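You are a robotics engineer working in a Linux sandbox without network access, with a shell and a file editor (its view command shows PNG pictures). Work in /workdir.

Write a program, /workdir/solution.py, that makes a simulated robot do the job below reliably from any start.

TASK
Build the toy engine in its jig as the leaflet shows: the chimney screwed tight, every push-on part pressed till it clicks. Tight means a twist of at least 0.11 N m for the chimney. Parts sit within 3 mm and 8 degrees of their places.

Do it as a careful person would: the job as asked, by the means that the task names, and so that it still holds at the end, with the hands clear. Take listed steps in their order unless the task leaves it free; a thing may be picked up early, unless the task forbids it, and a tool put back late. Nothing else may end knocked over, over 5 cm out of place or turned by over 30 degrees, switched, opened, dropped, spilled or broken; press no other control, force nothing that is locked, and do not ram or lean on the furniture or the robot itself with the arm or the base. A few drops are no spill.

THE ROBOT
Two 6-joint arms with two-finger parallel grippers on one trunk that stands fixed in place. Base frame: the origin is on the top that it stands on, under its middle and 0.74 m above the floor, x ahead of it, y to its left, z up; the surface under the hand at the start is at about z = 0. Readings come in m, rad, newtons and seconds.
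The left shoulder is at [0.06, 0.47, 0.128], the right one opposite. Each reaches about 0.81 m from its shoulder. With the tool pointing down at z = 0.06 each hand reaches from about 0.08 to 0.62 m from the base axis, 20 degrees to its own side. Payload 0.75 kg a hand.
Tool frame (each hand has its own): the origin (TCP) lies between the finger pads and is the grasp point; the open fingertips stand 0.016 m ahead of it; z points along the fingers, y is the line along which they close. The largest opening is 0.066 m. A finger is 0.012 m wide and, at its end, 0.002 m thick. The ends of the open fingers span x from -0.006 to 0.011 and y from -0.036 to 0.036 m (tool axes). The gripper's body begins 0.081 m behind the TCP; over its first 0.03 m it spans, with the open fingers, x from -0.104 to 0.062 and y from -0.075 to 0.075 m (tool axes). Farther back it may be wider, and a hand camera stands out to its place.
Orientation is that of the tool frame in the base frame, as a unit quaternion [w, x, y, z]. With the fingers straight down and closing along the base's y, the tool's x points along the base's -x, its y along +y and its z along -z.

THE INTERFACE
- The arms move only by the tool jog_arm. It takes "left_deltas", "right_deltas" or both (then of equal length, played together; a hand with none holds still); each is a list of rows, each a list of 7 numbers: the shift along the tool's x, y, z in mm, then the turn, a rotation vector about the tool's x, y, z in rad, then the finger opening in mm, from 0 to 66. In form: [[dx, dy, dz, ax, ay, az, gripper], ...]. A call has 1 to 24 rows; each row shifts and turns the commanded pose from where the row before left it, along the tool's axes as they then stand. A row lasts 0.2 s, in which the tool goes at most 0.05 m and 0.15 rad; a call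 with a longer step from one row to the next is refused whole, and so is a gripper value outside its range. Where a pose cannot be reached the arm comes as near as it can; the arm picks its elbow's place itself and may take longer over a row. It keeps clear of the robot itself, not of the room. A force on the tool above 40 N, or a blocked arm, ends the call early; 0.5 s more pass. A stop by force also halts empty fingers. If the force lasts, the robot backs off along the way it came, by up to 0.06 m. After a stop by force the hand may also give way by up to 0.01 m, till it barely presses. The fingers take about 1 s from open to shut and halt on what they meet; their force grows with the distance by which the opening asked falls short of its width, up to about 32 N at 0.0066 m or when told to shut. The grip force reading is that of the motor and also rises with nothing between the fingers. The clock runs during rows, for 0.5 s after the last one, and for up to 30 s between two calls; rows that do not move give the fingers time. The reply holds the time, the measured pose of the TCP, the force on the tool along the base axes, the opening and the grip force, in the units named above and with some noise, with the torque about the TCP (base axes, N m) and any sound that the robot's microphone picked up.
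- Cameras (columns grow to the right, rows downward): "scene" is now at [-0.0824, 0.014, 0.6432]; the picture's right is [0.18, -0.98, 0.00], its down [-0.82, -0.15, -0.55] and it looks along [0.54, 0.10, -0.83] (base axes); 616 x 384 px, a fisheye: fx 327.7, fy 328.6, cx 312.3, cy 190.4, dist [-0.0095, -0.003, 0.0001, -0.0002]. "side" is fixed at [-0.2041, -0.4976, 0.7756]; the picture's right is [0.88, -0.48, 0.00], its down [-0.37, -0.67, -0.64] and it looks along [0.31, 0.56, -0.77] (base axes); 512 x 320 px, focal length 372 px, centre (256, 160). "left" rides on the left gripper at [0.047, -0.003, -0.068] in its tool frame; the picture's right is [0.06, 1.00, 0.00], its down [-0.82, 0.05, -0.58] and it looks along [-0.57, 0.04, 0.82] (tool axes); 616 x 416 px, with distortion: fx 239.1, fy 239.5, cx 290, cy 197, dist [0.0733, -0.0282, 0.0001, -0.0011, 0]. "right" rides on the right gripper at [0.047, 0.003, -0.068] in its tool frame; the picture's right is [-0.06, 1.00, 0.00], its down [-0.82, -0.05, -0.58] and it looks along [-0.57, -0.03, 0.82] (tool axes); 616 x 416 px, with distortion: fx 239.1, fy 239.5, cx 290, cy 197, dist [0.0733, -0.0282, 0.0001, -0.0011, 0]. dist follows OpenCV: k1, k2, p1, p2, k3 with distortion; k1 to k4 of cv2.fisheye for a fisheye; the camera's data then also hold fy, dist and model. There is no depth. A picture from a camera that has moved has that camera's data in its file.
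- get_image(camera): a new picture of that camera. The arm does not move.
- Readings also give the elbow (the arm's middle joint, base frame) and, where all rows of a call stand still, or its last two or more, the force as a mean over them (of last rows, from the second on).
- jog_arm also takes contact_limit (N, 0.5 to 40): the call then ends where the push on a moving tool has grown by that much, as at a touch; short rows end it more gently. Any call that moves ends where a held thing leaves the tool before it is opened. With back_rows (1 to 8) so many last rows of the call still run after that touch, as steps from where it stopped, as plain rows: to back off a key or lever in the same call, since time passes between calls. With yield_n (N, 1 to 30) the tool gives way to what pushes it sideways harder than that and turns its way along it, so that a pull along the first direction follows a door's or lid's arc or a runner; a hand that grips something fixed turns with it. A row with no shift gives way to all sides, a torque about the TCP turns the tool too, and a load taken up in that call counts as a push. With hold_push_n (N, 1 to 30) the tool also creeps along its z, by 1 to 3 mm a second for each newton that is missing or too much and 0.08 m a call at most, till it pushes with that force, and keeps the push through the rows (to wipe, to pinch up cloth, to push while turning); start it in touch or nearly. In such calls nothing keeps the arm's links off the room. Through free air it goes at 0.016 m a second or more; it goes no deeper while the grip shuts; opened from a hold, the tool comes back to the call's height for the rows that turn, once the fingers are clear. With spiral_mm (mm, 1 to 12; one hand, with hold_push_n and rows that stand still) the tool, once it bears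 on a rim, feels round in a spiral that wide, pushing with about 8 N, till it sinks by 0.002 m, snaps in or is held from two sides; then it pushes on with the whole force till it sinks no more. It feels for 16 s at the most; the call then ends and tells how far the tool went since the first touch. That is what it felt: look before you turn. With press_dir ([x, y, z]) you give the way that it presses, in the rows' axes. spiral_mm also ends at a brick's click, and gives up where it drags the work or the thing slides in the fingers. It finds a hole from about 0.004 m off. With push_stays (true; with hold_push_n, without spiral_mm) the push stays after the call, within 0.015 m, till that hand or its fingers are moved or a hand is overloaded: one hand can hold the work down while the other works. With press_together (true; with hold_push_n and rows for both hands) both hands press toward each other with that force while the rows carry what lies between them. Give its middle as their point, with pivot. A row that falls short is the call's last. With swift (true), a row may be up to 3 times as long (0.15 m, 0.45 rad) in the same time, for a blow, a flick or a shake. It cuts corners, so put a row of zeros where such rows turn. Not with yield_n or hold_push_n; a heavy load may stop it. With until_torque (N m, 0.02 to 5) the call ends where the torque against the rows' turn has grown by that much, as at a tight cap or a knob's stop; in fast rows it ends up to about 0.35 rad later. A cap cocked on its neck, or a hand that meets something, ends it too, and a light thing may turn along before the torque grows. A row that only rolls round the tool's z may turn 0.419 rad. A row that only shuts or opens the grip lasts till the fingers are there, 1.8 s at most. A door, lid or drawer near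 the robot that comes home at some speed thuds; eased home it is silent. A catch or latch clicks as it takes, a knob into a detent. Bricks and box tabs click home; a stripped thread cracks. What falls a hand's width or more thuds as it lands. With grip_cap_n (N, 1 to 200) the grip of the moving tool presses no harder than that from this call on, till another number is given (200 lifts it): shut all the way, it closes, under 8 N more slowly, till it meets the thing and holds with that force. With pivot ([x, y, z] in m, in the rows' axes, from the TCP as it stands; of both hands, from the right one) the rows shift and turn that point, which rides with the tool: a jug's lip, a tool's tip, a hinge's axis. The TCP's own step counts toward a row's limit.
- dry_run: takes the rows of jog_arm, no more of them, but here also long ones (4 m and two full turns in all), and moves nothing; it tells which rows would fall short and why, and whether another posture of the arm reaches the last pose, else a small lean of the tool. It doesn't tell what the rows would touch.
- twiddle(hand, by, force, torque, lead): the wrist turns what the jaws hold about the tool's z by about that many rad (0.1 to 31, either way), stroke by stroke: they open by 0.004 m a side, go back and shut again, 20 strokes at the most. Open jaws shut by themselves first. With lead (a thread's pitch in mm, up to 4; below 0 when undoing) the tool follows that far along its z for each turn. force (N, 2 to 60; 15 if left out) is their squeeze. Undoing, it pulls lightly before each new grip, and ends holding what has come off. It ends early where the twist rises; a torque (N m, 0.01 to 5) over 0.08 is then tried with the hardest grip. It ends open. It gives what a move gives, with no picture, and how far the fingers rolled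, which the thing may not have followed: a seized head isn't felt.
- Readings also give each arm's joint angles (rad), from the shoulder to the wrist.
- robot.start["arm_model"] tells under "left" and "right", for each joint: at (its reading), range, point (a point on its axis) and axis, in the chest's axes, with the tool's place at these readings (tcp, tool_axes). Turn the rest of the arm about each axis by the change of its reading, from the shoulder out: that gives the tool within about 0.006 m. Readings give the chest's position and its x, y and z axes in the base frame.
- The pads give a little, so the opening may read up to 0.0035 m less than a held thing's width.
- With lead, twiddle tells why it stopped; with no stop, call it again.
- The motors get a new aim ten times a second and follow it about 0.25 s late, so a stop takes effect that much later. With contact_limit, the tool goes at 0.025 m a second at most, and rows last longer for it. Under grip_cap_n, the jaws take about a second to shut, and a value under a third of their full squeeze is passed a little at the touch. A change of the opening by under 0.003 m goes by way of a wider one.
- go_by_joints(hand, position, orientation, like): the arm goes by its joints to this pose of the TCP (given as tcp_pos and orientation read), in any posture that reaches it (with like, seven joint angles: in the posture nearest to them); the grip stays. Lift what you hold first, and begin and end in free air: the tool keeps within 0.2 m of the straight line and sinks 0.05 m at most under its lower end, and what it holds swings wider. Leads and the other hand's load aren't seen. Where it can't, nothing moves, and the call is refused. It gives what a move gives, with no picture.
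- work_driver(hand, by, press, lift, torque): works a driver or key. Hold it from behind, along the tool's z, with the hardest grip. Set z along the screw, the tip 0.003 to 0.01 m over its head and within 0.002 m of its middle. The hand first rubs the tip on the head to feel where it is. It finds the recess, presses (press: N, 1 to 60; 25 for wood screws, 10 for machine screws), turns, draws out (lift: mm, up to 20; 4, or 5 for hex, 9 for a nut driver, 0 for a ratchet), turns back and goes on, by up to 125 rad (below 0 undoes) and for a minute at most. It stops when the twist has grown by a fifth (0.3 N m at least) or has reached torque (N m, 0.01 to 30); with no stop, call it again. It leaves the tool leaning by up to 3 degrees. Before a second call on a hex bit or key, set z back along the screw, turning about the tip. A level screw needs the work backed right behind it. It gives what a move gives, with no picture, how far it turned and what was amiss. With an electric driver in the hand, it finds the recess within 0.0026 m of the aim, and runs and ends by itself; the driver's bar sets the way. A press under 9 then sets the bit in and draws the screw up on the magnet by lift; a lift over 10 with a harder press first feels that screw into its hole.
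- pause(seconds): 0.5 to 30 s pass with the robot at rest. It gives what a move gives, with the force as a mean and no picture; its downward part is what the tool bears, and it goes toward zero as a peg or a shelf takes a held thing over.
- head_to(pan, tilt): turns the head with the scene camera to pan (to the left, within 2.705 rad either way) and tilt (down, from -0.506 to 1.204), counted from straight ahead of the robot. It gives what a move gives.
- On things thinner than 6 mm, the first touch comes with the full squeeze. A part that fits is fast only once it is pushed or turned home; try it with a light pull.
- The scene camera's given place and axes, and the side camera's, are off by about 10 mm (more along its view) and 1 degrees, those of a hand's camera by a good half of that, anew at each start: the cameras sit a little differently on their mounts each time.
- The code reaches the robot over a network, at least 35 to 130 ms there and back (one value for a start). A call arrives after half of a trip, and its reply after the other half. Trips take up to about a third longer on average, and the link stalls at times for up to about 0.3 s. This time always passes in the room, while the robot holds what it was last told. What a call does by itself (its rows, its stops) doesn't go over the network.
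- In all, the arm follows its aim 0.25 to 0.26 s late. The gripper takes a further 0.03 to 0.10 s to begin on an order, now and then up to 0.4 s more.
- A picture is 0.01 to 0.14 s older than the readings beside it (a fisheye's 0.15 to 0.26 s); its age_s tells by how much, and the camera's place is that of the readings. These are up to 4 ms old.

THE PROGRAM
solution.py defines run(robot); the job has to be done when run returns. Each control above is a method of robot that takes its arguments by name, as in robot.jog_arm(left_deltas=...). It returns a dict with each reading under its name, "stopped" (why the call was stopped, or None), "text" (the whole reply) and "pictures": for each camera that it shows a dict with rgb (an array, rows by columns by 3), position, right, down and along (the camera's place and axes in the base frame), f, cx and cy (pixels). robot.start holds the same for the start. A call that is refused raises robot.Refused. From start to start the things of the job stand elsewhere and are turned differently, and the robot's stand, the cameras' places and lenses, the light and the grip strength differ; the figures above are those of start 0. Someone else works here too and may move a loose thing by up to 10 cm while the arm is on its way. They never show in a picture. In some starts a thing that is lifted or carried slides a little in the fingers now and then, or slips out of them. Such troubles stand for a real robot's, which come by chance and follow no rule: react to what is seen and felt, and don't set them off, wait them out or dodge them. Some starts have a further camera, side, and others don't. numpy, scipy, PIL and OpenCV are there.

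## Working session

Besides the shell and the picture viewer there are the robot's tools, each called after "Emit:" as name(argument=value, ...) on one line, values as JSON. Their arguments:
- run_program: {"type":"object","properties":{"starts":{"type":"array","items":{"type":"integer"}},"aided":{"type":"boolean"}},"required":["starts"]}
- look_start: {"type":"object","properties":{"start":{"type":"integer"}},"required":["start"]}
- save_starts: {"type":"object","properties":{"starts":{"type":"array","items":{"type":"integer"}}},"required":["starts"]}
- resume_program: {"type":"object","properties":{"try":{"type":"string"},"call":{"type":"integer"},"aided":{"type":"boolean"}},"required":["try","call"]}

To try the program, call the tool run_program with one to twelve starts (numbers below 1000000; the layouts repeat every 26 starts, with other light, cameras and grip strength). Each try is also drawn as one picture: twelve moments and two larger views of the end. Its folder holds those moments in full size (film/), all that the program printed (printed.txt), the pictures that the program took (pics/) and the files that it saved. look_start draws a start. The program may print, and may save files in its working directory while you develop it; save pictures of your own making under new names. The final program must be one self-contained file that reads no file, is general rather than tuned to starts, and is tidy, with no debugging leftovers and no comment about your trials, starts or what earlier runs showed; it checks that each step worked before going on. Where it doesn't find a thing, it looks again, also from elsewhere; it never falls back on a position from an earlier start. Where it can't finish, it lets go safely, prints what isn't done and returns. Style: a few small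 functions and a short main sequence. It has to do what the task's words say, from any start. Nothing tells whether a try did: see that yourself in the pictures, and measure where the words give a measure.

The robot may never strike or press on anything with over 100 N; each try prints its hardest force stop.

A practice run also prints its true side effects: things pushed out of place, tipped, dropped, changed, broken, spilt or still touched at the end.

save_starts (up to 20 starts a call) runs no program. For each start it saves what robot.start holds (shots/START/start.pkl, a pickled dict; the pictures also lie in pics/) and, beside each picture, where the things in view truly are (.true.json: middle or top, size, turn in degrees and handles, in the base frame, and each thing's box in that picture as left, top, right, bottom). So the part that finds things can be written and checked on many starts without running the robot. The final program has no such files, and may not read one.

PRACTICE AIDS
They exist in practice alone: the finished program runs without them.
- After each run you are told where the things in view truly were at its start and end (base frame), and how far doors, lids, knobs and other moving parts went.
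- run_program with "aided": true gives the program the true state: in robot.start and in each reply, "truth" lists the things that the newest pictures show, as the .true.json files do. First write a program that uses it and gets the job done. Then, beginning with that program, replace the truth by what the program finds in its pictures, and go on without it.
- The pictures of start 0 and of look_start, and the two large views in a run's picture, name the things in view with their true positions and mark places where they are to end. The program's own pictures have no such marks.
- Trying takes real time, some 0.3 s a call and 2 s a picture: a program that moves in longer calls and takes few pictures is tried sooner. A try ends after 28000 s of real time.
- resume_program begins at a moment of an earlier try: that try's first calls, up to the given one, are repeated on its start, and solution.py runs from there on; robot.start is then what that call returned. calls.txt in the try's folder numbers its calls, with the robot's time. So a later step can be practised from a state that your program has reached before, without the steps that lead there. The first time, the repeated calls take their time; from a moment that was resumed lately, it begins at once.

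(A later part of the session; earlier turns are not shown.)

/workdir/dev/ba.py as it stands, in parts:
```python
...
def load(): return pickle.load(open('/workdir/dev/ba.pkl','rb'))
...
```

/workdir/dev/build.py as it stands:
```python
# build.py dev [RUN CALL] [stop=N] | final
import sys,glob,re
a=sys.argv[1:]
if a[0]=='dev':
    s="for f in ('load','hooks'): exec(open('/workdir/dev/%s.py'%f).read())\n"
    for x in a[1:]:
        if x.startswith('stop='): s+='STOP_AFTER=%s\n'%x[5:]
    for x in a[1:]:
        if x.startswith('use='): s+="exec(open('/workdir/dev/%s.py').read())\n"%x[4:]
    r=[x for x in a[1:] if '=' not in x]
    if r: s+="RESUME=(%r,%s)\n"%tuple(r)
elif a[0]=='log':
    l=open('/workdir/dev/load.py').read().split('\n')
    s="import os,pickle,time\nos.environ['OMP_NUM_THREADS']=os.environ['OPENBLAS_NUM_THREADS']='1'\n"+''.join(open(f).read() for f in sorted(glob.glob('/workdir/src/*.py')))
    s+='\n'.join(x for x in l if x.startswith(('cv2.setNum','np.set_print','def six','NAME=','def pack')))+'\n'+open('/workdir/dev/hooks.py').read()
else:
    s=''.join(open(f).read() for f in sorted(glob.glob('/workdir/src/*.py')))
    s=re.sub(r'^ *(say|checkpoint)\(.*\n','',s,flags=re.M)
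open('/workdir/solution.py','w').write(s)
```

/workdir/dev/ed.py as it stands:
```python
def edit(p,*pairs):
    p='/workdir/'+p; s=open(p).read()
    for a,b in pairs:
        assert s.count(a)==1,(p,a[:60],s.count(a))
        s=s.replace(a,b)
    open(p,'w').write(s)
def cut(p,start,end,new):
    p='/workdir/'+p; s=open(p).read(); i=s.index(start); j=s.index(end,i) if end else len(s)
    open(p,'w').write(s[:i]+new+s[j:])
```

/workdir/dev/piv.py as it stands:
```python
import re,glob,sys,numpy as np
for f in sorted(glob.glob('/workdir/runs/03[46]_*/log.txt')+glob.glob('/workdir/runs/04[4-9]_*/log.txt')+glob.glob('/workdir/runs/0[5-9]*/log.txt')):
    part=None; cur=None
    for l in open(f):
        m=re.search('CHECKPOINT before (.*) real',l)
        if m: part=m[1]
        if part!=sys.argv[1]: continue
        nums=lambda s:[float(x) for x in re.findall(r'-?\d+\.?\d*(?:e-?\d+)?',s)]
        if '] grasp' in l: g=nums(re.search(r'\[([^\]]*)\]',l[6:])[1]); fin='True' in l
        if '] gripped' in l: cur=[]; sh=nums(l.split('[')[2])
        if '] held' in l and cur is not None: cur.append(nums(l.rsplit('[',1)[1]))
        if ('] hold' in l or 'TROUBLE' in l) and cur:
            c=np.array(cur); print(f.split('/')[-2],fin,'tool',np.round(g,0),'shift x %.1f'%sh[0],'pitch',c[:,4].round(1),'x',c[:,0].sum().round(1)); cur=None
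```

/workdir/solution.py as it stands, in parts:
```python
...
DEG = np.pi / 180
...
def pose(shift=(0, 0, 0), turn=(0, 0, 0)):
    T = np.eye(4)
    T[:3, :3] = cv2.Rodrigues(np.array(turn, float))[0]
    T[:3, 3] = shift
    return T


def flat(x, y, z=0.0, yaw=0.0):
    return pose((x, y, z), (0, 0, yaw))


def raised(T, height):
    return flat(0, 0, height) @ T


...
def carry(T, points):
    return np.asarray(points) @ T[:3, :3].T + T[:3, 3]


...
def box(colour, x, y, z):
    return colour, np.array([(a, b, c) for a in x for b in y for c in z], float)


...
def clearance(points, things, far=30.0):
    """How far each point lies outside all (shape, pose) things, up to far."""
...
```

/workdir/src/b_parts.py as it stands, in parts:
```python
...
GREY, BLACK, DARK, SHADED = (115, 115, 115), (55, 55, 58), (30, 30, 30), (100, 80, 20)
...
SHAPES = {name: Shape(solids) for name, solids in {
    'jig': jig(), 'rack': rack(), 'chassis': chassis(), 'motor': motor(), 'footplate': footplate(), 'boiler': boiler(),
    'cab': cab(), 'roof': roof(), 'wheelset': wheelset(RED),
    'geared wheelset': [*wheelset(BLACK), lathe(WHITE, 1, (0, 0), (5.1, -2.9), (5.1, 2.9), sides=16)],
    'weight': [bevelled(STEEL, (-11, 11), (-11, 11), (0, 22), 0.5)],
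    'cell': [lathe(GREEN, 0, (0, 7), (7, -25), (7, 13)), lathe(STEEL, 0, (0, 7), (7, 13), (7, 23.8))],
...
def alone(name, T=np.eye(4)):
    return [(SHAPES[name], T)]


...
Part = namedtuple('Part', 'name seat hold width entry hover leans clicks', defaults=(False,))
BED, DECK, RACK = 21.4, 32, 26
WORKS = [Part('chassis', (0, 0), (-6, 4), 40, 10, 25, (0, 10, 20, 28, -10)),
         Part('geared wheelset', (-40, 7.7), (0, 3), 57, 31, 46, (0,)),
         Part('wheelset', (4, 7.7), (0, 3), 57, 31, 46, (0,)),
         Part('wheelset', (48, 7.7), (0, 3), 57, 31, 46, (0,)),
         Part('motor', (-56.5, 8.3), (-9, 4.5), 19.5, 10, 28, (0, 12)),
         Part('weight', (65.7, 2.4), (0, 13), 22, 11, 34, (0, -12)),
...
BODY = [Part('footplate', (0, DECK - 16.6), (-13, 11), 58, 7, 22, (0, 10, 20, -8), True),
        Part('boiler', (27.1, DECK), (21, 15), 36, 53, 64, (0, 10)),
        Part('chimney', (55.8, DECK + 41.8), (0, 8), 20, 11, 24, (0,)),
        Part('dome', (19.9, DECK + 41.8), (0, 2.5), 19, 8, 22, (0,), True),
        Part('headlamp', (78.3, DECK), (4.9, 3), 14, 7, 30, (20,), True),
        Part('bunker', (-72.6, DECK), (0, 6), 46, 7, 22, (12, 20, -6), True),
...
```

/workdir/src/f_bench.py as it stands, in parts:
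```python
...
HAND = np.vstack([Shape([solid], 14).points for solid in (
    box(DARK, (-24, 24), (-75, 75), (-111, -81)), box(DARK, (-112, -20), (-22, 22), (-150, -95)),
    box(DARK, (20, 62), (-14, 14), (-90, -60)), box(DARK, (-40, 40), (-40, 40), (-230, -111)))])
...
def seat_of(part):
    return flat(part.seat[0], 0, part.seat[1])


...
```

```bash
cd /workdir && cat src/f_bench.py src/e_calibration.py
```

```text
# ---------------------------------------------------------------- the work place

HAND = np.vstack([Shape([solid], 14).points for solid in (
    box(DARK, (-24, 24), (-75, 75), (-111, -81)), box(DARK, (-112, -20), (-22, 22), (-150, -95)),
    box(DARK, (20, 62), (-14, 14), (-90, -60)), box(DARK, (-40, 40), (-40, 40), (-230, -111)))])
FINGER = Shape([(DARK, np.vstack([box(DARK, (-4, 8.5), (0, 2), [16])[1], box(DARK, (-19, 25), (0, 30), [-40])[1]]))], 5).points
PARKING = ((290, 440, 140), (240, 440, 140), (330, 400, 160), (300, 300, 200))
HEAD_TURNS = ((0, 1.2), (0.8, 1.1), (-0.8, 1.1), (0, 0.8), (2, 1.2), (-2, 1.2))


def seat_of(part):
    return flat(part.seat[0], 0, part.seat[1])


def centre_of(part, T):
    return carry(T, middle_of(part.name))


@cache
def looks(name, rest):
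    return Looks(alone(name, rests(name)[rest]))


class Bench:
    """The robot, and what it knows of the things round it."""

    def __init__(self, robot):
        self.robot, self.arms = robot, [Arm(robot, 'left'), Arm(robot, 'right')]
        self.jig = self.engine = self.table = None
        self.todo, self.built, self.loose, self.fallen = WORKS + BODY, [], {}, {}
        self.tried, self.slid = [], []  # the grasps that failed, and the parts that slid in the fingers
        self.fixtures = alone('post') + [(SHAPES['shoulder'], flat(*arm.pivots[0, :2])) for arm in self.arms]

    def others(self, but=None):
        """All things that stand about, as (shape, pose) pairs."""
        loose = [(SHAPES[part.name], T) for part, T in self.loose.items() if part != but]
        return self.fixtures + loose + placed(self.built, self.engine)

    def lose(self, part, where):
        """Notes that a part, last at this pose, may now lie anyhow."""
        self.loose.pop(part, None)
        self.fallen[part] = where

    def room(self, arm, poses, opening, but=None):
        """How near the hand, with what it holds, comes to anything at each of these poses."""
        points = [HAND, FINGER + (0, opening / 2, 0), FINGER * (1, -1, 1) - (0, opening / 2, 0)]
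        if arm.held is not None and but is None:
            load = SHAPES[self.todo[0].name].points
            for swing in (-0.2, 0.2):
                points.append(carry(turned(PAD, swing * Y) @ inv(PAD) @ arm.held, load[::len(load) // 120 + 1]))
        points = np.array([carry(T, np.vstack(points)) for T in poses])
        return np.minimum(clearance(points, self.others(but)).min(1), points[:, :len(HAND), 2].min(1) + 2)

    def plan(self, arm, target, then=()):
        """The way up, across and down to a pose that keeps clearest of everything and allows what comes then."""
        start, ways = arm.tool, []
        spin = (arm.heading(target) - arm.heading(start)) / 2 * Z
        for height in (0, 75, 95, 120, 150, 190, 240):
            first, last = (raised(T, max(height - T[2, 3], 0)) for T in (start, target))
            half = gap(turned(first, spin), turned(last, -spin)) / 2
            middle = pose(half[:3]) @ turned(turned(first, spin), half[3:])
            away = unit((middle[:3, 3] - arm.pivots[0]) * (1, 1, 0))
            for aside in (0 * X, half[:3] * (1, -1, 0), half[:3] * (-1, 1, 0), 60 * X, -60 * X, 50 * away, 110 * away):
                way = [first, pose(aside) @ middle, last, target]
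                poses = [T for a, b in zip([start, *way], way) for T in between(a, b, 15, 0.12)]
                strain = arm.strain(poses)[2:].sum() / 4
                if strain < np.inf:
                    crowding = np.maximum(22 - self.room(arm, poses, max(arm.opening, arm.gap)), 0)
                    ways.append((-len(poses) - strain - (crowding ** 2).sum() / 8, way))
        return next((way for _, way in best_first(ways)[:6] if arm.allows([*way, *then])), None)

    def travel(self, arm, target):
        way = self.plan(arm, target)
        if way is None:
            raise Trouble('no clear way')
        say('way', [T[:3, 3].round() for T in way])
        arm.go(*way)

    def visit(self, arm, targets):
        """Goes to the first of these poses that is free and can be reached; tells whether there was one."""
        for target in targets:
            way = self.room(arm, [target], 66)[0] > 15 and self.plan(arm, target)
            if way:
                arm.go(*way)
                return True
        return False

    def park(self, arm):
        """Takes the hand out of the way, and out of the view of the head's camera."""
        targets = [flat(x, y * arm.outward, z, -90 * DEG * arm.outward) @ FINGERS_DOWN for x, y, z in PARKING]
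        if self.jig is None and norm(gap(arm.tool, targets[0])[:3]) > 40:
            arm.go(flat(240, arm.tool[1, 3], 200) @ FINGERS_DOWN, targets[0])
        if min(norm(gap(arm.tool, target)[:3]) for target in targets) > 40:
            self.visit(arm, targets)

    def work_with(self, front):
        """Gives the arm on that end of the jig, and parks the other."""
        idle, arm = sorted(self.arms, key=lambda arm: (arm.pivots[0] @ self.jig[:3, 0]) * (1 if front else -1))
        self.park(idle)
        self.engine = raised(self.jig, BED)
        return arm

    def loose_joints(self):
        """How many of the push-on parts that are on have not clicked, or have popped since."""
        return sum(part.clicks for part in WORKS + BODY if part not in self.todo) - sum(arm.snaps - arm.pops for arm in self.arms)

    def head_views(self):
        """Pictures from the head in one direction after another, set right by the jig once that is known."""
        for pan, tilt in HEAD_TURNS:
            for arm in self.arms:
                self.park(arm)
            self.robot.head_to(pan=pan, tilt=tilt)
            view = View(self.robot.get_image(camera='scene')['pictures']['scene'])
            if self.jig is not None:
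                group = alone('jig') + placed(self.built, flat(0, 0, BED))
                fit = Fit(view, group, inv(view.pose) @ self.jig, doubt_at(self.jig, view.pose, (10, 10, 15), 1))
                say('anchor', fit.quality, six(inv(view.pose) @ self.jig @ inv(fit.pose)))
                view.pose = self.jig @ inv(fit.pose) if fit.quality > 0.35 else view.pose
            yield view

    def find(self, group, least, bias=0.08):
        """Where a large thing stands, and the picture that shows it; None if no picture does."""
        for view in self.head_views():
            middle, heading = (np.zeros(3), 0) if self.jig is None else (self.jig[:3, 3], yaw_of(self.jig))
            for score, T in Looks(group).find([view], middle, 520, heading, bias):
                say('large', score, six(T))
                if score > least and (self.table is None or self.margin(T[:3, 3]) > -40):
                    return T, view
        return None, None

    def find_jig(self):
        """The jig's front is the end with the red arrow."""
        T, view = self.find(alone('jig'), 0.15)
        if T is None:
            raise Trouble('the jig is not to be seen')
        arrow = np.array([[(end * x, y, 5.4) for x in (98, 101, 104) for y in (-3, 0, 3)] for end in (1, -1)])
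        redness = sample(view.tints, view.project(carry(inv(view.pose) @ T, arrow)))[..., 0].max(1)
        say('arrow', redness)
        self.jig = T @ flat(0, 0, 0, np.pi * redness.argmax())

    def find_table(self):
        """The table's outline, which also tells how far the elbows may stick out."""
        view = next(self.head_views())
        grid = np.stack(np.meshgrid(np.arange(-700, 700, 10), np.arange(-900, 900, 10), [0]), -1)[:, :, 0]
        points = carry(inv(view.pose), grid)
        table = (sample(view.like(TABLE), view.project(points)) > 0.3) & view.shows(points)
        table = grid[cv2.morphologyEx(table.astype(np.uint8), cv2.MORPH_OPEN, np.ones((3, 3))) > 0, :2]
        self.table = ConvexHull(table).equations
        for arm in self.arms:
            arm.elbow_room = max(np.percentile(arm.outward * (table[:, 1] - arm.pivots[0, 1]), 99.7) - 85, 25)
            say('elbow room', arm.elbow_room)

    def find_fixtures(self):
        """The table, the leaflet on its stand, and the rack with the wheelsets."""
        self.find_table()
        self.fixtures = self.fixtures[:3] + alone('jig', self.jig)
        leaflet, _ = self.find(alone('leaflet'), 0.2, bias=1)
        rack, _ = self.find(alone('rack') + [(SHAPES[part.name], flat(x, 0, RACK)) for part, x in SLOTS.items()], 0.1)
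        if leaflet is not None:
            self.fixtures += alone('leaflet', leaflet)
        if rack is not None:
            rack = rack @ flat(0, 0, 0, np.pi * (rack[:2, 0] @ self.jig[:2, 0] < 0))
            self.fixtures += alone('rack', rack)
            self.loose = {part: rack @ flat(x, 0, RACK) for part, x in SLOTS.items()}

    def margin(self, points):
        """How far inside the table's edge the outermost of these points lies."""
        return -(np.atleast_2d(points)[:, :2] @ self.table[:, :2].T + self.table[:, 2]).max()

    def spot(self, views, part, middle, radius):
        """Where a part may lie, as (score, pose) pairs: upright, unless it has fallen; askew only if two views show it."""
        found, others = [], self.others(part)
        for view in views:
            view.expect(others)
        for i, rest in enumerate(rests(part.name)[:None if part in self.fallen else 1]):
            for score, T in looks(part.name, i).find(views, middle, radius, yaw_of(self.jig), count=6 // len(views), askew=len(views) > 1):
                centre = centre_of(part, T @ rest)[None]
                if self.margin(centre) > -20 and clearance(centre, others)[0] > (0 if part in self.fallen else 6):
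                    found.append((score, T @ rest))
        return best_first(found)

    def survey(self):
        """Finds the parts on the table, the large ones first, looking round till all are found."""
        for view in self.head_views():
            for part in sorted(set(self.todo) - set(self.loose), key=lambda part: (-size_of(part.name), part)):
                for score, T in self.spot([view], part, self.jig[:3, 3], 520)[:1]:
                    say('survey', part.name, score, six(T))
                    if score > 0.1:
                        self.loose[part] = T
            if len(self.loose) == len(self.todo):
                return


# ---------------------------------------------------------------- finding a part that was moved or fell

def hand_views(bench, arm, point, distance, most):
    """Pictures of a point from different sides, as far as the hand can go there."""
    views, arm.opening = [], 66
    for pitch, roll in ((0, 0), (0, 26), (26, 0), (-22, 10), (22, 32), (0, -22)):
        if len(views) < most and bench.visit(arm, [viewpoint(arm, point, distance, yaw, pitch, roll) for yaw in (0, 30, -30, 60)]):
            views.append(arm.look())
    return views


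def explain(bench, views, part, where):
    """(score, pose) pairs for the part, the best first: just where it was thought to lie, or anywhere near."""
    found, rest = bench.spot(views, part, centre_of(part, where), 110), rests(part.name)
    twin, i = max(product(where @ twins(part.name), range(len(rest))), key=lambda pair: pair[0][2, :3] @ rest[pair[1]][2, :3])
    score, T = looks(part.name, i).judge(views, twin @ inv(rest[i]), askew=len(views) > 1)
    say('explain', score, [(round(score, 2), six(inv(where) @ T).round()) for score, T in found[:3]])
    return best_first([(score * (1.1 if len(views) == 1 else 0.85), T @ rest[i]), *found])


def leads(bench, arm, part, last):
    """Poses at which a lost part may be: where it was last, then what wide pictures show, the nearer the likelier."""
    yield last
    tried = [centre_of(part, last)]
    wide = (view for point in [tried[0] * (1, 1, 0), *[carry(bench.jig, (x, y, 0)) for x in (-230, 230, 0) for y in (-80, 120)]]
            for view in hand_views(bench, arm, point, 280, 1))
    for view in chain(islice(wide, 1), bench.head_views(), wide):
        found, before = bench.spot([view], part, tried[0], 480), len(tried)
        for score, T in best_first((score / (1 + norm(gap(last, T)[:2]) / 400), T) for score, T in found):
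            if score > 0.05 and len(tried) < before + 2 and norm((centre_of(part, T) - tried)[:, :2]).min() > 25:
                say('lead', score, six(T))
                tried.append(centre_of(part, T))
                yield T


def search_for(bench, arm, part):
    """Checks one lead after another from close by, asking less of the pictures the longer it takes."""
    found = []
    for count, where in enumerate(leads(bench, arm, part, bench.fallen.setdefault(part, bench.jig))):
        views = hand_views(bench, arm, centre_of(part, where), 140 + size_of(part.name), 2)
        found = best_first(found + explain(bench, views, part, where)) if views else found
        if found and found[0][0] > 0.24 * 0.85 ** count:
            break
    if not found or found[0][0] < 0.08:
        raise Trouble('it is not to be seen')
    say('FOUND', part.name, found[0][0], six(found[0][1]))
    bench.loose[part] = where = found[0][1]
    if tilt_of(where) < DEG and clearance(carry(where, SHAPES[part.name].points), bench.others(part)).min() > 4:
        del bench.fallen[part]


# ---------------------------------------------------------------- calibration

JOINT_ERRORS = np.array([0.7, 0.5, 0.7, 2, 2, 2.5]) * DEG


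def calibrate(arms, jig, sightings):
    """Sets the arms' joint offsets and camera mounts that explain the sightings best; gives the jig's pose.

    A sighting is an arm, its read joint angles (None for its own fingers), a fitted pose and that pose's doubt.
    """
    usual = np.r_[30, 30, 1, 0.002, 0.002, 0.1, np.tile(np.r_[JOINT_ERRORS, [5] * 3, [0.6 * DEG] * 3], len(arms))]
    errors = np.zeros(len(usual))
    for round_ in range(8):
        rows, misses = [np.diag(1 / usual)], [errors / usual]
        for arm, joints, seen, doubt in sightings:
            own, slopes = 6 + 12 * arms.index(arm), np.zeros((6, len(usual)))
            T = arm.given_mount @ step(errors[own + 6:own + 12]) @ seen
            slopes[:, own + 6:own + 12] = adjoint(inv(seen))
            if joints is not None:
                tool, by_joint = arm.chain(joints + errors[own:own + 6])
                slopes[:, :6] = -np.eye(6)
                slopes[:, own:own + 6] = adjoint(inv(T) @ pose(turn=-unstep(tool)[3:])) @ by_joint
                T = inv(jig @ step(errors[:6])) @ tool @ T
            scale = inv(np.linalg.cholesky(doubt))
            if round_ > 2:
                scale /= np.sqrt(1 + (norm(scale @ unstep(T)) / 4) ** 2)
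            rows.append(scale @ slopes)
            misses.append(scale @ unstep(T))
        errors -= np.linalg.lstsq(np.vstack(rows), np.concatenate(misses), rcond=None)[0]
    for arm, own in zip(arms, errors[6:].reshape(-1, 12)):
        arm.offsets, arm.mount = own[:6], arm.given_mount @ step(own[6:])
    return jig @ step(errors[:6])


def viewpoint(arm, point, distance, yaw=0, pitch=0, roll=0):
    """A tool pose from which the hand's camera sees a point between the fingers (angles in degrees)."""
    T = (flat(0, 0, 0, (yaw - 90) * arm.outward * DEG) @ pose(turn=-pitch * DEG * Y)
         @ pose(turn=-roll * arm.outward * DEG * X) @ FINGERS_DOWN)
    T[:3, 3] = point - T[:3, :3] @ (arm.mount[:3, 3] + distance * unit(np.array([-0.42, 0, 0.9])))
    return T


def learn_arm(bench, arm, first_guess, sightings):
    """Looks at the jig from many sides to learn where the hand and its camera truly are."""
    good = 0
    for *angles, roll in ((270, 0, 0, 0), (250, 30, 8, 0), (250, -30, 8, 0), (280, 0, 25, 0), (220, 0, -18, 0),
                          (220, 0, 0, 18), (220, 0, 0, -14), (170, 0, 0, 0)):
        if not bench.visit(arm, [viewpoint(arm, bench.jig[:3, 3], *angles, roll + more) for more in (0, 8, 16, 26)]):
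            continue
        view = arm.look()
        guess, doubt = bench.jig, doubt_at(bench.jig, view.pose, 4, 2 if good < 3 else 1)
        if not good:
            for _, found in Looks(alone('jig')).find([view], bench.jig[:3, 3], 80, count=1):
                guess = found @ flat(0, 0, 0, np.pi * (found[:2, 0] @ guess[:2, 0] < 0))
            doubt = spread((8, 8, 12), (3, 3, 4))
        fit = Fit(view, alone('jig'), inv(view.pose) @ guess, doubt, view.fingers)
        say('jig', angles, fit.quality)
        if fit.quality > 0.55:
            good += 1
            sightings.append((arm, view.joints, fit.pose, 2 * fit.doubt + doubt_at(bench.jig, view.pose, 0.7, 0.15)))
            if good > 3:
                fit = Fit(view, fingers(66), inv(arm.mount), doubt_at(arm.tool, view.pose, 2, 0.3))
                sightings += [(arm, None, fit.pose, 9 * fit.doubt + spread(0.3, 0.3))] * bool(fit.quality > 0.5)
            bench.jig = calibrate(bench.arms, first_guess, sightings)
    say('learnt', six(bench.jig), arm.offsets / DEG, six(inv(arm.given_mount) @ arm.mount))
    if good < 5:
        raise Trouble(f'the {arm.side} hand does not see the jig well enough')
```

```bash
cd /workdir && cat src/a_geometry.py; cat dev/hooks.py
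```

```text
from collections import defaultdict, namedtuple
from contextlib import suppress
from functools import cache
from itertools import chain, islice, product

import cv2
import numpy as np
from scipy.ndimage import distance_transform_edt
from scipy.spatial import ConvexHull
from scipy.spatial.transform import Rotation

DEG = np.pi / 180
X, Y, Z = np.eye(3)


class Trouble(Exception):
    """A step did not work."""


# ---------------------------------------------------------------- poses (4 x 4, mm and rad)

def pose(shift=(0, 0, 0), turn=(0, 0, 0)):
    T = np.eye(4)
    T[:3, :3] = cv2.Rodrigues(np.array(turn, float))[0]
    T[:3, 3] = shift
    return T


def flat(x, y, z=0.0, yaw=0.0):
    return pose((x, y, z), (0, 0, yaw))


def raised(T, height):
    return flat(0, 0, height) @ T


def framed(metres, x, y, z):
    """The pose of a frame that the robot gives by its origin and axes."""
    return pose(np.array(metres) * 1000, Rotation.from_matrix(np.c_[x, y, z]).as_rotvec())


def step(six):
    return pose(six[:3], six[3:])


def unstep(T):
    return np.r_[T[:3, 3], Rotation.from_matrix(T[:3, :3]).as_rotvec()]


def inv(T):
    return np.linalg.inv(T)


def gap(A, B):
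    """The shift and turn, along the outer axes, that take pose A to pose B."""
    return np.r_[B[:3, 3] - A[:3, 3], Rotation.from_matrix(B[:3, :3] @ A[:3, :3].T).as_rotvec()]


def between(A, B, mm, rad):
    """Evenly spaced poses on the straight way from A to B, no farther apart than this."""
    way = gap(A, B)
    count = int(np.ceil(max(norm(way[:3]) / mm, norm(way[3:]) / rad, 1e-9)))
    return [pose(share * way[:3]) @ turned(A, share * way[3:]) for share in np.arange(1, count + 1) / count]


def carry(T, points):
    return np.asarray(points) @ T[:3, :3].T + T[:3, 3]


def yaw_of(T):
    return np.arctan2(T[1, 0], T[0, 0])


def tilt_of(T):
    return np.arccos(np.clip(T[2, 2], -1, 1))


def turned(T, turn):
    """The pose turned about its own origin, by a rotation vector along the outer axes."""
    return pose(T[:3, 3], turn) @ pose(-T[:3, 3]) @ T


def norm(v):
    return np.linalg.norm(v, axis=-1)


def unit(v):
    return v / (norm(v)[..., None] + 1e-12)


def best_first(pairs):
    return sorted(pairs, key=lambda pair: -pair[0])


def adjoint(T):
    """Takes a small step in the frame T to the same step in the frame that T is given in."""
    R = T[:3, :3]
    return np.block([[R, np.cross(T[:3, 3], R.T).T], [np.zeros((3, 3)), R]])


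def spread(mm, degrees):
    """Covariance of a small step with these deviations along and about the three axes."""
    return np.diag(np.r_[np.broadcast_to(mm, 3), np.broadcast_to(degrees, 3) * DEG] ** 2)


# ---------------------------------------------------------------- shapes: unions of convex solids

def box(colour, x, y, z):
    return colour, np.array([(a, b, c) for a in x for b in y for c in z], float)


def prism(colour, axis, outline, ends):
    """A convex outline in the other two axes, drawn out along the given one."""
    return colour, np.array([np.insert(np.array(p, float), axis, e) for e in ends for p in outline])


def lathe(colour, axis, middle, *rings, sides=32):
    """A convex solid of revolution from rings given as (radius, place along the axis)."""
    turn = np.arange(sides) * 2 * np.pi / sides
    circle = np.c_[np.cos(turn), np.sin(turn)]
    return colour, np.vstack([np.insert(middle + r * circle, axis, at, axis=1) for r, at in rings])


def mirrored(axis, *solids):
    flip = 1 - 2 * np.eye(3)[axis]
    return [*solids, *[(colour, points * flip) for colour, points in solids]]


class Shape:
    """Convex solids, with sample points along the edges that may show in a picture."""

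    def __init__(self, solids, pitch=1.5):
        self.pieces, self.solids, rows, first = solids, [], [], 0
        for colour, points in solids:
            hull = ConvexHull(points)
            middle = (points.min(0) + points.max(0)) / 2
            planes = np.unique(hull.equations.round(5), axis=0)
            self.solids.append((colour, planes, middle, norm(points - middle).max()))
            for i, (corners, beside) in enumerate(zip(hull.simplices, hull.neighbors)):
                for k, j in enumerate(beside):
                    faces = hull.equations[[i, j], :3]
                    if j > i and faces[0] @ faces[1] < 0.9999:
                        a, b = corners[k - 1], corners[k - 2]
                        count = max(1, round(norm(points[a] - points[b]) / pitch))
                        rows += [(first + a, first + b, (n + 0.5) / count, *faces.ravel()) for n in range(count)]
            first += len(points)
        rows = np.array(rows)
        self.corners = np.vstack([points for _, points in solids])
        self.ends, self.share = rows[:, :2].astype(int), rows[:, 2:3]
        a, b = self.corners[self.ends.T]
        self.points, self.along = a + self.share * (b - a), unit(b - a)
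        self.faces = rows[:, 3:].reshape(-1, 2, 3)
        self.sharp = (self.faces[:, 0] * self.faces[:, 1]).sum(1) < np.cos(33 * DEG)

    def facing(self, eye):
        """Indices of the samples on creases that face the eye, or on the outline seen from it."""
        front = (np.einsum('nfk,nk->nf', self.faces, eye - self.points) > 0).sum(1)
        return np.flatnonzero((front == 1) | ((front == 2) & self.sharp))


def cast(things, rays):
    """Range, colour and normal of what each ray from the camera meets first among (shape, pose) things."""
    reach, colours, normals = np.full(len(rays), 1e4), np.zeros((len(rays), 3)), np.zeros((len(rays), 3))
    for shape, T in things:
        eye, local = inv(T)[:3, 3], rays @ T[:3, :3]
        for colour, planes, middle, radius in shape.solids:
            near = np.flatnonzero(norm(middle - eye) ** 2 - np.maximum(local @ (middle - eye), 0) ** 2 < radius ** 2)
            if len(near):
                slope = local[near] @ planes[:, :3].T
                t = -(planes[:, :3] @ eye + planes[:, 3]) / np.where(slope == 0, 1e-12, slope)
                entries = np.where(slope < 0, t, -1e9)
                entry = entries.max(1)
                hit = (entry > 0) & (entry < np.where(slope >= 0, t, 1e9).min(1)) & (entry < reach[near])
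                reach[near[hit]], colours[near[hit]] = entry[hit], colour
                normals[near[hit]] = planes[entries[hit].argmax(1), :3] @ T[:3, :3].T
    return reach, colours, normals


def clearance(points, things, far=30.0):
    """How far each point lies outside all (shape, pose) things, up to far."""
    least = np.full(points.shape[:-1], far)
    for shape, T in things:
        local = carry(inv(T), points)
        near = ((local > shape.corners.min(0) - far) & (local < shape.corners.max(0) + far)).all(-1)
        for _, planes, _, _ in shape.solids if near.any() else ():
            least[near] = np.minimum(least[near], (local[near] @ planes[:, :3].T + planes[:, 3]).max(1))
    return least
# dev-only: logging, overlays, checkpoints
import re
LOG=open('log.txt','a'); CALLS=[0]; PICS=[]; T0=time.time(); RESUME=None; CLOCK=[0]; STOP_AFTER=None
def say(*a): print('[%d]'%CALLS[0],*[np.round(x,2) if isinstance(x,(float,np.floating)) else re.sub(r'array\(|np.float64\(|\)| {2,}',' ',str(x)) for x in a],file=LOG,flush=True)
class Counting:
    def __init__(s,r): s.r=r; s.start=r.start; s.Refused=r.Refused; s.last=None
    def __getattr__(s,n):
        def call(**k):
            CALLS[0]+=1; r=getattr(s.r,n)(**k); s.last=r; CLOCK[0]=r.get('clock',CLOCK[0])
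            extra=[l for l in r.get('text','').split('\n') if l.strip() and not re.match(r"(clock|(left|right)_(tcp_pos|orientation|wrist_force|mean force|torque|finger_gap|gripper_force|joint angles|elbow)|chest|head pan|(left|right) joints allow|truth|truly)",l)] if n!='get_image' else []
            extra=[l[:170] for l in extra if not l.startswith(('stops so far','hardest press'))]
            if extra and (n!='dry_run' or 'short' in r['text']): say('  >>',n,extra)
            if n=='get_image' and 'truth' in r: PICT[0]=r['truth']
            return r
        return call
PICT=[None]
_View=View.__init__; _Fit=Fit.__init__
def _vinit(s,p):
    _View(s,p); s.rec=dict(call=CALLS[0],pic={**p,'rgb':cv2.imencode('.png',p['rgb'])[1]},fits=[],truth=PICT[0]); PICS.append(s.rec)
def _finit(s,view,group,guess,doubt,others=(),*a,**k):
    _Fit(s,view,group,guess,doubt,others,*a,**k); view.rec.update(pose=view.pose,fingers=pack(view.fingers))
    view.rec['fits'].append(dict(group=pack(group),guess=guess,doubt=doubt,others=pack(others),pose=s.pose,quality=s.quality,pixels=getattr(getattr(s,'edges',0),'pixels',None),hits=getattr(s,'hits',None)))
View.__init__=_vinit; Fit.__init__=_finit
def dump():
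    with open('views.pkl','ab') as f: pickle.dump(PICS,f)
    PICS.clear()
ALL=WORKS+BODY
def checkpoint(b):
    st={k:(pack(v) if k in('fixtures','built') else {ALL.index(p):T for p,T in v.items()} if k in('loose','fallen') else [ALL.index(p) for p in v] if k in('todo','slid') else v) for k,v in vars(b).items() if k not in('robot','arms')}
    st['arms']=[{k:v for k,v in vars(a).items() if k not in('robot','reply')} for a in b.arms]
    pickle.dump((CALLS[0],st),open('ck_%d.pkl'%CALLS[0],'wb')); say('CHECKPOINT before',b.todo[0].name,'real %d cpu %d sim %d'%(time.time()-T0,time.process_time(),CLOCK[0])); dump()
    if STOP_AFTER is not None and len(b.built)>=STOP_AFTER: raise Trouble('dev stop')
def restore(b,robot,path):
    CALLS[0],st=pickle.load(open(glob.glob('/workdir/runs/%s*/ck_%d.pkl'%path)[0],'rb')); b.robot=robot; b.arms=[]
    for d in st.pop('arms'): a=Arm.__new__(Arm); vars(a).update(d); a.robot=robot; b.arms.append(a)
    for k,v in st.items(): setattr(b,k,unpack(v) if k in('fixtures','built') else {ALL[p]:T for p,T in v.items()} if k in('loose','fallen') else [ALL[p] for p in v] if k in('todo','slid') else v)
_run=run
def run(robot):
    global get_ready
    robot=Counting(robot)
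    if RESUME: Bench.__init__=lambda b,r: restore(b,r,RESUME); get_ready=lambda b: None
    try: _run(robot)
    finally: say('END real %d cpu %d sim %d mem %d'%(time.time()-T0,time.process_time(),CLOCK[0],__import__('resource').getrusage(0).ru_maxrss/1000)); dump()
```

```bash
cd /workdir && grep -n "CHECKPOINT before dome" -A45 runs/049_start141/log.txt | cut -c1-260; grep -n "learnt\|survey" runs/049_start141/log.txt | cut -c1-200
```

```text
318:[540] CHECKPOINT before dome real 1434 cpu 112 sim 877
319-[541] grasp 23.89 True 19 [ -2.3 0. 18.5 0. -0. 180. ] [ [171., -34., 178.] ,  [267., -51., 149.] ,  [243., -68., 120.] ,  [243., -68., 89.] ]
320-[543] explain 0.31 [( 0.33 ,  [ -1., -0., -0., 0., 0., -29.]  , ( 0.02 ,  [ 11., -2., -0., 0., 0., -46.]  , ( 0.0 ,  [ 6., 10., -0., 0., 0., -47.]  ]
321-[543] see dome 0.76 47 [ 0.01 -0. 0.09 -0. -0. 0.04]
322-[546] see dome 0.81 59 [ 0.22 0.1 0.35 -0. -0.01 0.01]
323-[549] ease 2 [0.09 2.19 6.15] [ -4.38 -25.74 -15.5 19.94 5.38 -37.56] [2.4 8.63 5.95 1.82 1.5 1.25] [ 1.15 0.44 1.65 -0.01 1.06 -1.53]
324-[550] ease 3 [0.09 2.39 6.05] [ -5.04 -33.53 -15.5 24.83 4.08 -38.5 ] [2.4 9.93 5.95 2.63 1.72 1.25] [ 1.15 0.44 1.65 -0.01 1.06 -1.53]
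325-[551] ease 4 [0.18 2.59 5.94] [ -5.61 -40.17 -25.04 29.47 4.51 -40.27] [ 2.4 11.04 4.36 3.2 1.65 1.55] [ 1.15 0.44 1.65 -0.01 1.07 -1.53]
326-[553]  >> jog_arm ['stopped in row 1 (right hand : the force on the tool passed its limit at 41 N (the readings are from after the stop ; the commanded pose is now the measured one']
327-[553] TROUBLE dome stopped in row 1 (right hand : the force on the tool passed its limit at 41 N (the readings are from after the stop ; the commanded pose is now the measured one [ 242.27 -66.07 25.08 -174.73 39.97 0.31] 17.5
328-[564] explain 0.4 [( 0.49 ,  [ 2., -9., -0., -0., 0., -63.]  , ( 0.3 ,  [ 10., -6., 9., 79., -52., -52.]  , ( 0.25 ,  [ 5., -11., 18., -97., -152., 0.]  ]
329-[564] FOUND dome 0.49 [241.96 -78.68 0.02 0. 0. -88.48]
330-[565] grasp 23.66 True 19 [ -2.3 0. 18.5 0. -0. 180. ] [ [283., -82., 67.] ,  [283., -78., 78.] ,  [244., -78., 89.] ,  [244., -78., 89.] ]
331-[567] explain 0.29 [( 0.3 ,  [ -1., 2., 0., 0., 0., 148.]  , ( 0.01 ,  [-11., 8., 0., 0., 0., -11.]  ]
332-[567] see dome 0.81 57 [ 0.04 0.01 0.16 -0. -0.01 0.01]
333-[571] see dome 0.83 59 [ 0.1 0.14 0.36 0. -0.01 0.02]
334-[574] gripped 18.3 [0.56 0.85 0.02]
335-[576] held [ 0.79 ] [ 0.15 0.4 0.55 -0. -0.22 0. ]
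336-[577] way [ [245., -82., 75.] ,  [245., 5., 109.] ,  [212., 5., 143.] ,  [212., 5., 143.] ]
337-[580] held [ 0.72 ] [ 0.12 0.03 0.2 -0.01 -0.04 0. ]
338-[580] engine 0.75 153 [0.37 0.2 0.44] [ 0.65 -0.23 0.1 0.09 -0.02 0.03]
339-[582] held [ 0.77 ] [ 0.02 -0.01 0.04 -0.01 -0.02 -0. ]
340-[582] engine 0.76 149 [0.31 0.21 0.39] [ 0.09 0.22 -0.18 0.02 -0.05 0.01]
341-[587] held [ 0.79 ] [ 0.01 -0.03 0.06 0.01 -0.04 0. ]
342-[587] engine 0.76 124 [0.3 0.21 0.32] [-0.11 0.28 0.17 0.04 -0. 0.03]
343-[587] hold 1.64
344-[588] entry [ 0.33 0.01 8.49 -0.01 -0.17 0.17]
345-[589] down 5.5 [-0.87 0.13 8.41 -0.01 0.15 -0. ]
346-[590] down 3 [-0.22 -0.3 4.3 -0.01 -0.01 -0.01]
347-[591]  >> jog_arm ['heard: snap']
348-[591] push 4 [ 0.8 -0.44 1.19 -0.1 -0.42 -0.02] [-0.37, -0.59, 2.69]
349-[597] CHECKPOINT before headlamp real 1605 cpu 129 sim 968
350-[598] grasp 0.0 False 12.0 [ 0.45 -2.3 18.98 -0. -0. -90. ] [ [169., 2., 169.] ,  [ 249., -135., 144.] ,  [ 208., -272., 120.] ,  [ 208., -272., 89.] ]
351-[600] explain 0.28 [( 0.31 ,  [-1., -2., 0., 0., 0., -7.]  , ( 0.25 ,  [-1., -3., 0., 0., 0., -3.]  , ( 0.17 ,  [-2., -8., 0., 0., 0., -4.]  ]
352-[600] see headlamp 0.69 137 [ 0.01 0.04 -0.03 0. -0.01 0.19]
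353-[602] see headlamp 0.67 143 [-0.13 0.15 -0.04 -0. -0.03 -0.3 ]
354-[605] gripped 10.5 [-0.29 0.52 -0.44]
355-[607] held [ 0.54 ,  0.62 ] [ 0.23 -0.13 0.16 0.28 0.01 -0.01]
356-[608] spot 7.85 [ 201.75 -258.36 0.3 -0. 0. -89.62] True
357-[610] held [ 0.49 ,  0.67 ] [-0.32 -1.31 -0.27 -4.98 -0.01 -0.01]
358-[619] grasp 25.0 True 14 [ 5.35 0. 20.16 31.26 0. 177.27] [ [ 199., -259., 74.] ,  [ 200., -273., 80.] ,  [ 202., -288., 86.] ,  [ 202., -288., 86.] ]
359-[621] explain 0.42 [( 0.46 ,  [-0., 1., 0., 0., 0., 0.]  , ( 0.16 ,  [ -2., 0., -0., -0., -0., -162.]  , ( 0.13 ,  [ -3., 3., 0., 0., 0., 133.]  ]
360-[621] see headlamp 0.79 158 [-0.02 -0.01 -0.3 0. 0.01 -0.07]
361-[625] see headlamp 0.77 148 [-0.66 0.05 -0.11 0. 0.01 -0.08]
362-[628] gripped 13.6 [-0.46 0.25 -0.47]
363-[630] held [ 0.58 ,  0.6 ] [-0.34 0.19 0.31 -0. -0.15 -0. ]
18:[34] learnt [160.07 17.48 0.16 0.01 0.03 -90.71] [-0.02 -0.26 0.15 1.45 0.28 2.62] [-4.23 -0.27 8.15 -0.31 0.4 -0.07]
27:[60] learnt [169.91 21.44 0.28 -0. 0. -89.62] [-0.29 -0.33 0.47 1.16 -1.88 -1.22] [ 5.04 -1.76 -6.3 -0.41 0.45 -0.2 ]
36:[70] survey chassis 0.38 [ 8.09 239.09 0. -0. -0. -94.84]
37:[70] survey footplate 0.49 [ 60.89 -235.5 0. -0. -0. -95.46]
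38:[70] survey boiler 0.28 [ 147.94 -160.48 0. -0. -0. -90.05]
39:[70] survey cab 0.42 [ 205.84 -346.46 0. -0. -0. -96.26]
40:[70] survey roof 0.77 [ 313.58 -149.8 0. 0. 0. -54.8 ]
41:[70] survey bunker 0.34 [ 291.67 -236.16 0. 0. 0. -63.37]
42:[70] survey motor 0.33 [345.96 104.43 -0.1 0. 0. -69.33]
43:[70] survey cell 0.27 [ 379.57 309.39 0. -0. -0. -115.23]
44:[70] survey weight 0.36 [309.93 259.77 0. 0. 0. -88.87]
45:[70] survey chimney 0.6 [ 317.4 -75.27 0.02 -0. -0. -125.86]
46:[70] survey dome 0.68 [244.95 -69.45 0.02 0. 0. -80.03]
47:[70] survey headlamp 0.35 [ 210. -270.72 0.02 0. 0. -60.74]
```

```bash
cd /workdir && grep -n "CHECKPOINT before chassis" -A50 runs/049_start140/log.txt | cut -c1-240; python dev/piv.py chassis
```

```text
48:[70] CHECKPOINT before chassis real 191 cpu 42 sim 104
49-[71] grasp 22.89 True 40 [-2.39 0. 20.02 0. 10. 0. ] [ [290., 440., 142.] ,  [246., 281., 115.] ,  [ 48., 278., 89.] ,  [ 48., 278., 89.] ]
50-[73] explain 0.21 [( 0.23 ,  [1., 1., 0., 0., 0., 2.]  , ( 0.07 ,  [-43., -0., 0., 0., 0., 2.]  , ( 0.01 ,  [-117., -98., 0., 0., 0., 167.]  ]
51-[73] see chassis 0.75 700 [-0.09 0. -0.7 0.06 0.1 0. ]
52-[76] see chassis 0.72 700 [ 0.04 0.32 0.24 0. -0.05 0.07]
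53-[81] gripped 39.0 [ 0.85 -0.1 0.29]
54-[83] held [ 0.6 ,  0.59 ] [ 1.72 0.16 1.2 -0.16 -10.05 0.1 ]
55-[84] way [ [ 49., 291., 120.] ,  [140., 108., 120.] ,  [210., 22., 120.] ,  [210., 22., 74.] ]
56-[87] held [ 0.17 ,  0.57 ] [ 2.84 -0. 1.74 -0.13 -20.53 0.23]
57-[87] engine 0.85 128 [0.45 0.28 0.55] [ 0.32 0.53 -0.12 0.05 -0.01 0.05]
58-[88] TROUBLE chassis out of reach [ 200.15 19.7 80.66 -121.38 -121.16 -14.4 ] 39.0
59-[90] held [ 0.6 ,  0.6 ] [ 0.33 -0.06 0.13 -0.1 -2.25 -0.26]
60-[91] spot -1.67 [ 46.2 179.99 7.82 -2.72 -4.28 -64.1 ] True
61-[93] held [ 0.61 ] [ 0. 0.01 -0.06 0.04 -0.02 -0.03]
62-[107] explain 0.32 [( 0.35 ,  [ 1., 0., 0., 0., 0., -0.]  , ( 0.21 ,  [ 0., 1., 23., 180., -0., 0.]  , ( 0.11 ,  [ -63., 2., 23., -2., -180., -0.]  ]
63-[107] FOUND chassis 0.35 [ 46.31 179.79 0. 0. 0. -64.19]
64-[108] grasp 24.56 True 40 [-3.7 0. 20. 0. -0. 0. ] [ [109., 236., 134.] ,  [ 77., 209., 127.] ,  [ 45., 183., 120.] ,  [ 45., 183., 90.] ]
65-[110] explain 0.31 [( 0.34 ,  [-0., 0., 0., 0., 0., -0.]  , ( 0.12 ,  [-44., 0., 0., 0., 0., -0.]  , ( 0.09 ,  [41., 0., 0., 0., 0., -0.]  ]
66-[110] see chassis 0.75 700 [ 0.14 0.01 -0.45 -0. -0.02 0. ]
67-[113] see chassis 0.69 700 [-0.17 0.45 0.2 0.02 -0. 0.05]
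68-[116] gripped 39.4 [0.54 0.05 0.81]
69-[118] held [ 0.61 ] [-0.07 0.19 0.51 0.08 0.22 0.18]
70-[119] way [ [ 44., 183., 120.] ,  [127., 104., 120.] ,  [211., 25., 120.] ,  [211., 25., 75.] ]
71-[122] held [ 0.61 ] [-0.02 -0.04 0.1 -0.03 0.02 0.01]
72-[122] engine 0.84 132 [1.33 0.52 1.01] [ 0.2 -0.27 0.18 -0.01 -0.02 -0. ]
73-[124] held [ 0.62 ] [-0.05 -0.01 0.04 -0.05 0.07 0.01]
74-[124] engine 0.89 166 [0.52 0.12 0.23] [-0.18 -0.09 -0.18 -0.01 0.06 -0.05]
75-[127] held [ 0.6 ,  0.6 ] [ 0. -0. 0.02 -0.02 0. -0. ]
76-[127] engine 0.86 184 [0.43 0.11 0.19] [-0.09 0.09 0.15 0.02 0.04 -0. ]
77-[127] hold 4.08
78-[129] entry [ 0.49 -0.29 10.41 -0.07 0.05 0.05]
79-[130] down 7.5 [ 0.8 -0.12 7.61 -0.08 0.05 0.03]
80-[131] down 5 [-0.32 0.24 4.12 0.15 -0.04 0.01]
81-[132] push 4 [-0.85 -0.48 0.62 0.15 0.12 -0.01] [0.78, -1.13, 4.2]
82-[133] push 8 [-0.85 -0.38 0.42 0.15 0.12 -0.01] [1.11, -4.19, 14.25]
83-[135] held [ 0.58 ,  0.58 ] [-0.03 -0.03 0.06 -0.05 0.12 -0.02]
84-[135] engine 0.85 217 [0.47 0.11 0.17] [ 0.11 0.19 0.17 0.06 -0.02 -0.03]
85-[135] relaxed [-0.6 -0.6 0.61 0.12 0.01 0. ]
86-[141] engine 0.87 372 [0.39 0.11 0.28] [ 0.04 -0.42 -0.36 -0.04 0.02 -0.02]
87-[141] SEAT chassis 0.63 [-0.31 -0.49 0.25 -0.19 -0.12 0.07]
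88-[141] CHECKPOINT before geared wheelset real 377 cpu 71 sim 242
89-[142] grasp 24.37 True 57 [ 2.3 0. 19. 0. -0. 0. ] [ [168., 24., 97.] ,  [155., 137., 105.] ,  [142., 250., 114.] ,  [142., 250., 114.] ]
90-[144] see geared wheelset 0.59 194 [ 0.63 -1.37 -0.14 0. -0. 0.02]
91-[150] see geared wheelset 0.57 254 [ 0.39 0.08 0.03 -0.03 0. 0.18]
92-[153] gripped 55.6 [-0.24 0.08 0.66]
93-[155] held [ 0.51 ,  0.51 ] [ 0.17 0.17 1.02 0.02 -0.04 -0.19]
94-[156] way [ [141., 258., 120.] ,  [175., 159., 120.] ,  [210., 60., 120.] ,  [210., 60., 102.] ]
95-[159] held [ 0.6 ] [-0.05 -0.01 0.01 -0.03 0.04 -0.15]
96-[159] engine 0.65 700 [0.1 0.09 0.25] [ 0.17 -0.05 0.41 0.16 0.04 0.16]
97-[162] held [ 0.72 ] [-0.04 -0.02 0.04 -0.02 0.01 -0.09]
98-[162] engine 0.72 700 [0.11 0.07 0.21] [-0.31 -0.22 -0.22 0.1 0.06 -0.11]
044_start118 True tool [ 2.  0. 20.  0. 20.  0.] shift x 0.2 pitch [-13.5] x 1.8
044_start118 True tool [-4.  0. 20.  0. -0.  0.] shift x -0.2 pitch [ 0.2 -0.   0.   0. ] x -1.2
044_start119 True tool [-1.  0. 20.  0. 10.  0.] shift x 0.3 pitch [-0.1 -0.   0.   0. ] x 0.2
044_start121 True tool [ 4.  0. 19.  0. 28.  0.] shift x 0.9 pitch [0.3 0.  0.  0. ] x 0.5
044_start122 True tool [-4.  0. 20.  0. -0.  0.] shift x 1.2 pitch [0.3 0.  0.1 0. ] x -0.3
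044_start124 True tool [-4.  0. 20.  0. -0.  0.] shift x -0.9 pitch [0. 0. 0. 0.] x -0.0
044_start128 True tool [-1.  0. 20.  0. 10.  0.] shift x -0.2 pitch [ 0.2  0.1 -0.   0. ] x 0.7
045_start130 True tool [-4.  0. 20.  0. -0.  0.] shift x -0.1 pitch [ 0.2  0.2 -0.   0. ] x -0.2
045_start133 True tool [-4.  0. 20.  0. -0.  0.] shift x 0.4 pitch [ 0.2 -0.   0.   0. ] x -0.2
045_start135 True tool [-1.  0. 20.  0. 10.  0.] shift x 0.7 pitch [ 0.1 -0.1  0.   0. ] x 0.2
045_start151 True tool [-4.  0. 20.  0. -0.  0.] shift x -0.2 pitch [ 0.3 -0.   0.   0. ] x -1.0
047_start131 True tool [-1.  0. 20.  0. 10.  0.] shift x -0.2 pitch [ 0. -0. -0.  0.] x 0.3
047_start132 True tool [-1.  0. 20.  0. 10.  0.] shift x 0.7 pitch [-9.8 -9.3  0.  -0. ] x 3.4
047_start134 True tool [ 2.  0. 20.  0. 20.  0.] shift x 0.3 pitch [-9.8 -6.7 -0.1 -0. ] x 1.4
047_start136 True tool [-4.  0. 20.  0. -0.  0.] shift x -0.2 pitch [ 0.2 -0.  -0.   0. ] x -0.2
047_start146 True tool [-4.  0. 20.  0. -0.  0.] shift x 0.0 pitch [0.2 0. ] x -0.4
047_start146 True tool [-4.  0. 20.  0. -0.  0.] shift x 0.1 pitch [0.1 0.1 0.  0. ] x 0.4
047_start149 True tool [-4.  0. 20.  0. -0.  0.] shift x -0.1 pitch [-0. -0. -0. -0.] x -0.3
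048_start134 True tool [ 2.  0. 20.  0. 20.  0.] shift x -0.1 pitch [-9.2 -1.3] x -0.5
048_start134 True tool [-4.  0. 20.  0. -0.  0.] shift x -0.1 pitch [-0.1  0.2 -0.  -0. ] x -0.0
048_start137 True tool [-4.  0. 20.  0. -0.  0.] shift x 0.8 pitch [ 0.2 -0.   0.   0. ] x 0.3
048_start138 True tool [-1.  0. 20.  0. 10.  0.] shift x -0.0 pitch [ 0.6  0.1 -0.1 -0. ] x 0.0
048_start139 True tool [-4.  0. 20.  0. -0.  0.] shift x 0.5 pitch [0.1 0.1 0.  0. ] x 0.0
048_start146 True tool [-4.  0. 20.  0. -0.  0.] shift x -0.1 pitch [-0.  -0.1  0.   0. ] x 0.5
049_start140 True tool [-2.  0. 20.  0. 10.  0.] shift x 0.8 pitch [-10.  -20.5] x 4.6
049_start140 True tool [-4.  0. 20.  0. -0.  0.] shift x 0.5 pitch [0.2 0.  0.1 0. ] x -0.1
049_start141 True tool [-4.  0. 20.  0. -0.  0.] shift x 0.2 pitch [0.2 0.1 0.  0. ] x -0.2
049_start142 True tool [-4.  0. 20.  0. -0.  0.] shift x -0.3 pitch [0.3 0.  0.  0. ] x -0.7
049_start143 True tool [-4.  0. 20.  0. -0.  0.] shift x -0.7 pitch [-0.1 -0.   0.   0. ] x 0.1
049_start154 True tool [-2.  0. 20.  0. 10.  0.] shift x -0.1 pitch [ 0.3  0.2 -0.   0.1] x -0.8
049_start172 True tool [-4.  0. 20.  0. -0.  0.] shift x -0.4 pitch [-0.3 -0.   0.   0.1] x 0.2
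```

```bash
cd /workdir && cp -r src dev/src_old7 && cat > /tmp/e.py <<'E'
exec(open('dev/ed.py').read())
edit('src/f_bench.py',("""    box(DARK, (-24, 24), (-75, 75), (-111, -81)), box(DARK, (-112, -20), (-22, 22), (-150, -95)),
    box(DARK, (20, 62), (-14, 14), (-90, -60)), box(DARK, (-40, 40), (-40, 40), (-230, -111)))])""",
"""    box(DARK, (-24, 24), (-75, 75), (-111, -81)), box(DARK, (-8, 8), (-75, 75), (-111, -81)),
    box(DARK, (-112, -20), (-22, 22), (-150, -95)), box(DARK, (-112, -20), (-7, 7), (-150, -95)),
    box(DARK, (20, 62), (-14, 14), (-90, -60)), box(DARK, (-40, 40), (-40, 40), (-230, -111)))])"""))
edit('src/b_parts.py',("Part('chassis', (0, 0), (-6, 4)","Part('chassis', (0, 0), (-8.5, 4)"))
E
python /tmp/e.py && cat > /tmp/t.py <<'E'
exec(open('/workdir/dev/load.py').read())
print(len(HAND))
jig=flat(169.9,21.4,0,-89.6*DEG); eng=raised(jig,BED)
built=[(SHAPES[p.name],eng@seat_of(p)) for p in WORKS+BODY[:3]]
T=pose((243,-68,18.5),np.array([-174.73,39.97,0.31])*DEG)
print(clearance(carry(T,HAND),built).min())
# centre of mass of the chassis model
g=np.stack(np.meshgrid(np.arange(-99,86,.4),np.arange(-20,20,.4)+.2,np.arange(0,24,.4)+.2),-1).reshape(-1,3)
ins=clearance(g,alone('chassis'),1)<0
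print(g[ins].mean(0),ins.sum()*.064)
E
python /tmp/t.py; python dev/build.py dev stop=1; cat solution.py
```

```text
332
-2.3244194255954285
[-16.35   0.11   5.7 ] 7133.0560000000005
for f in ('load','hooks'): exec(open('/workdir/dev/%s.py'%f).read())
STOP_AFTER=1
```

```bash
cd /workdir && sed -i "s/alone('chassis'),1)<0/alone('chassis'),1.0)<0/" /tmp/t.py && python /tmp/t.py
```

```text
332
-2.3244194255954285
[-5.45  0.05  6.43] 41253.888
```

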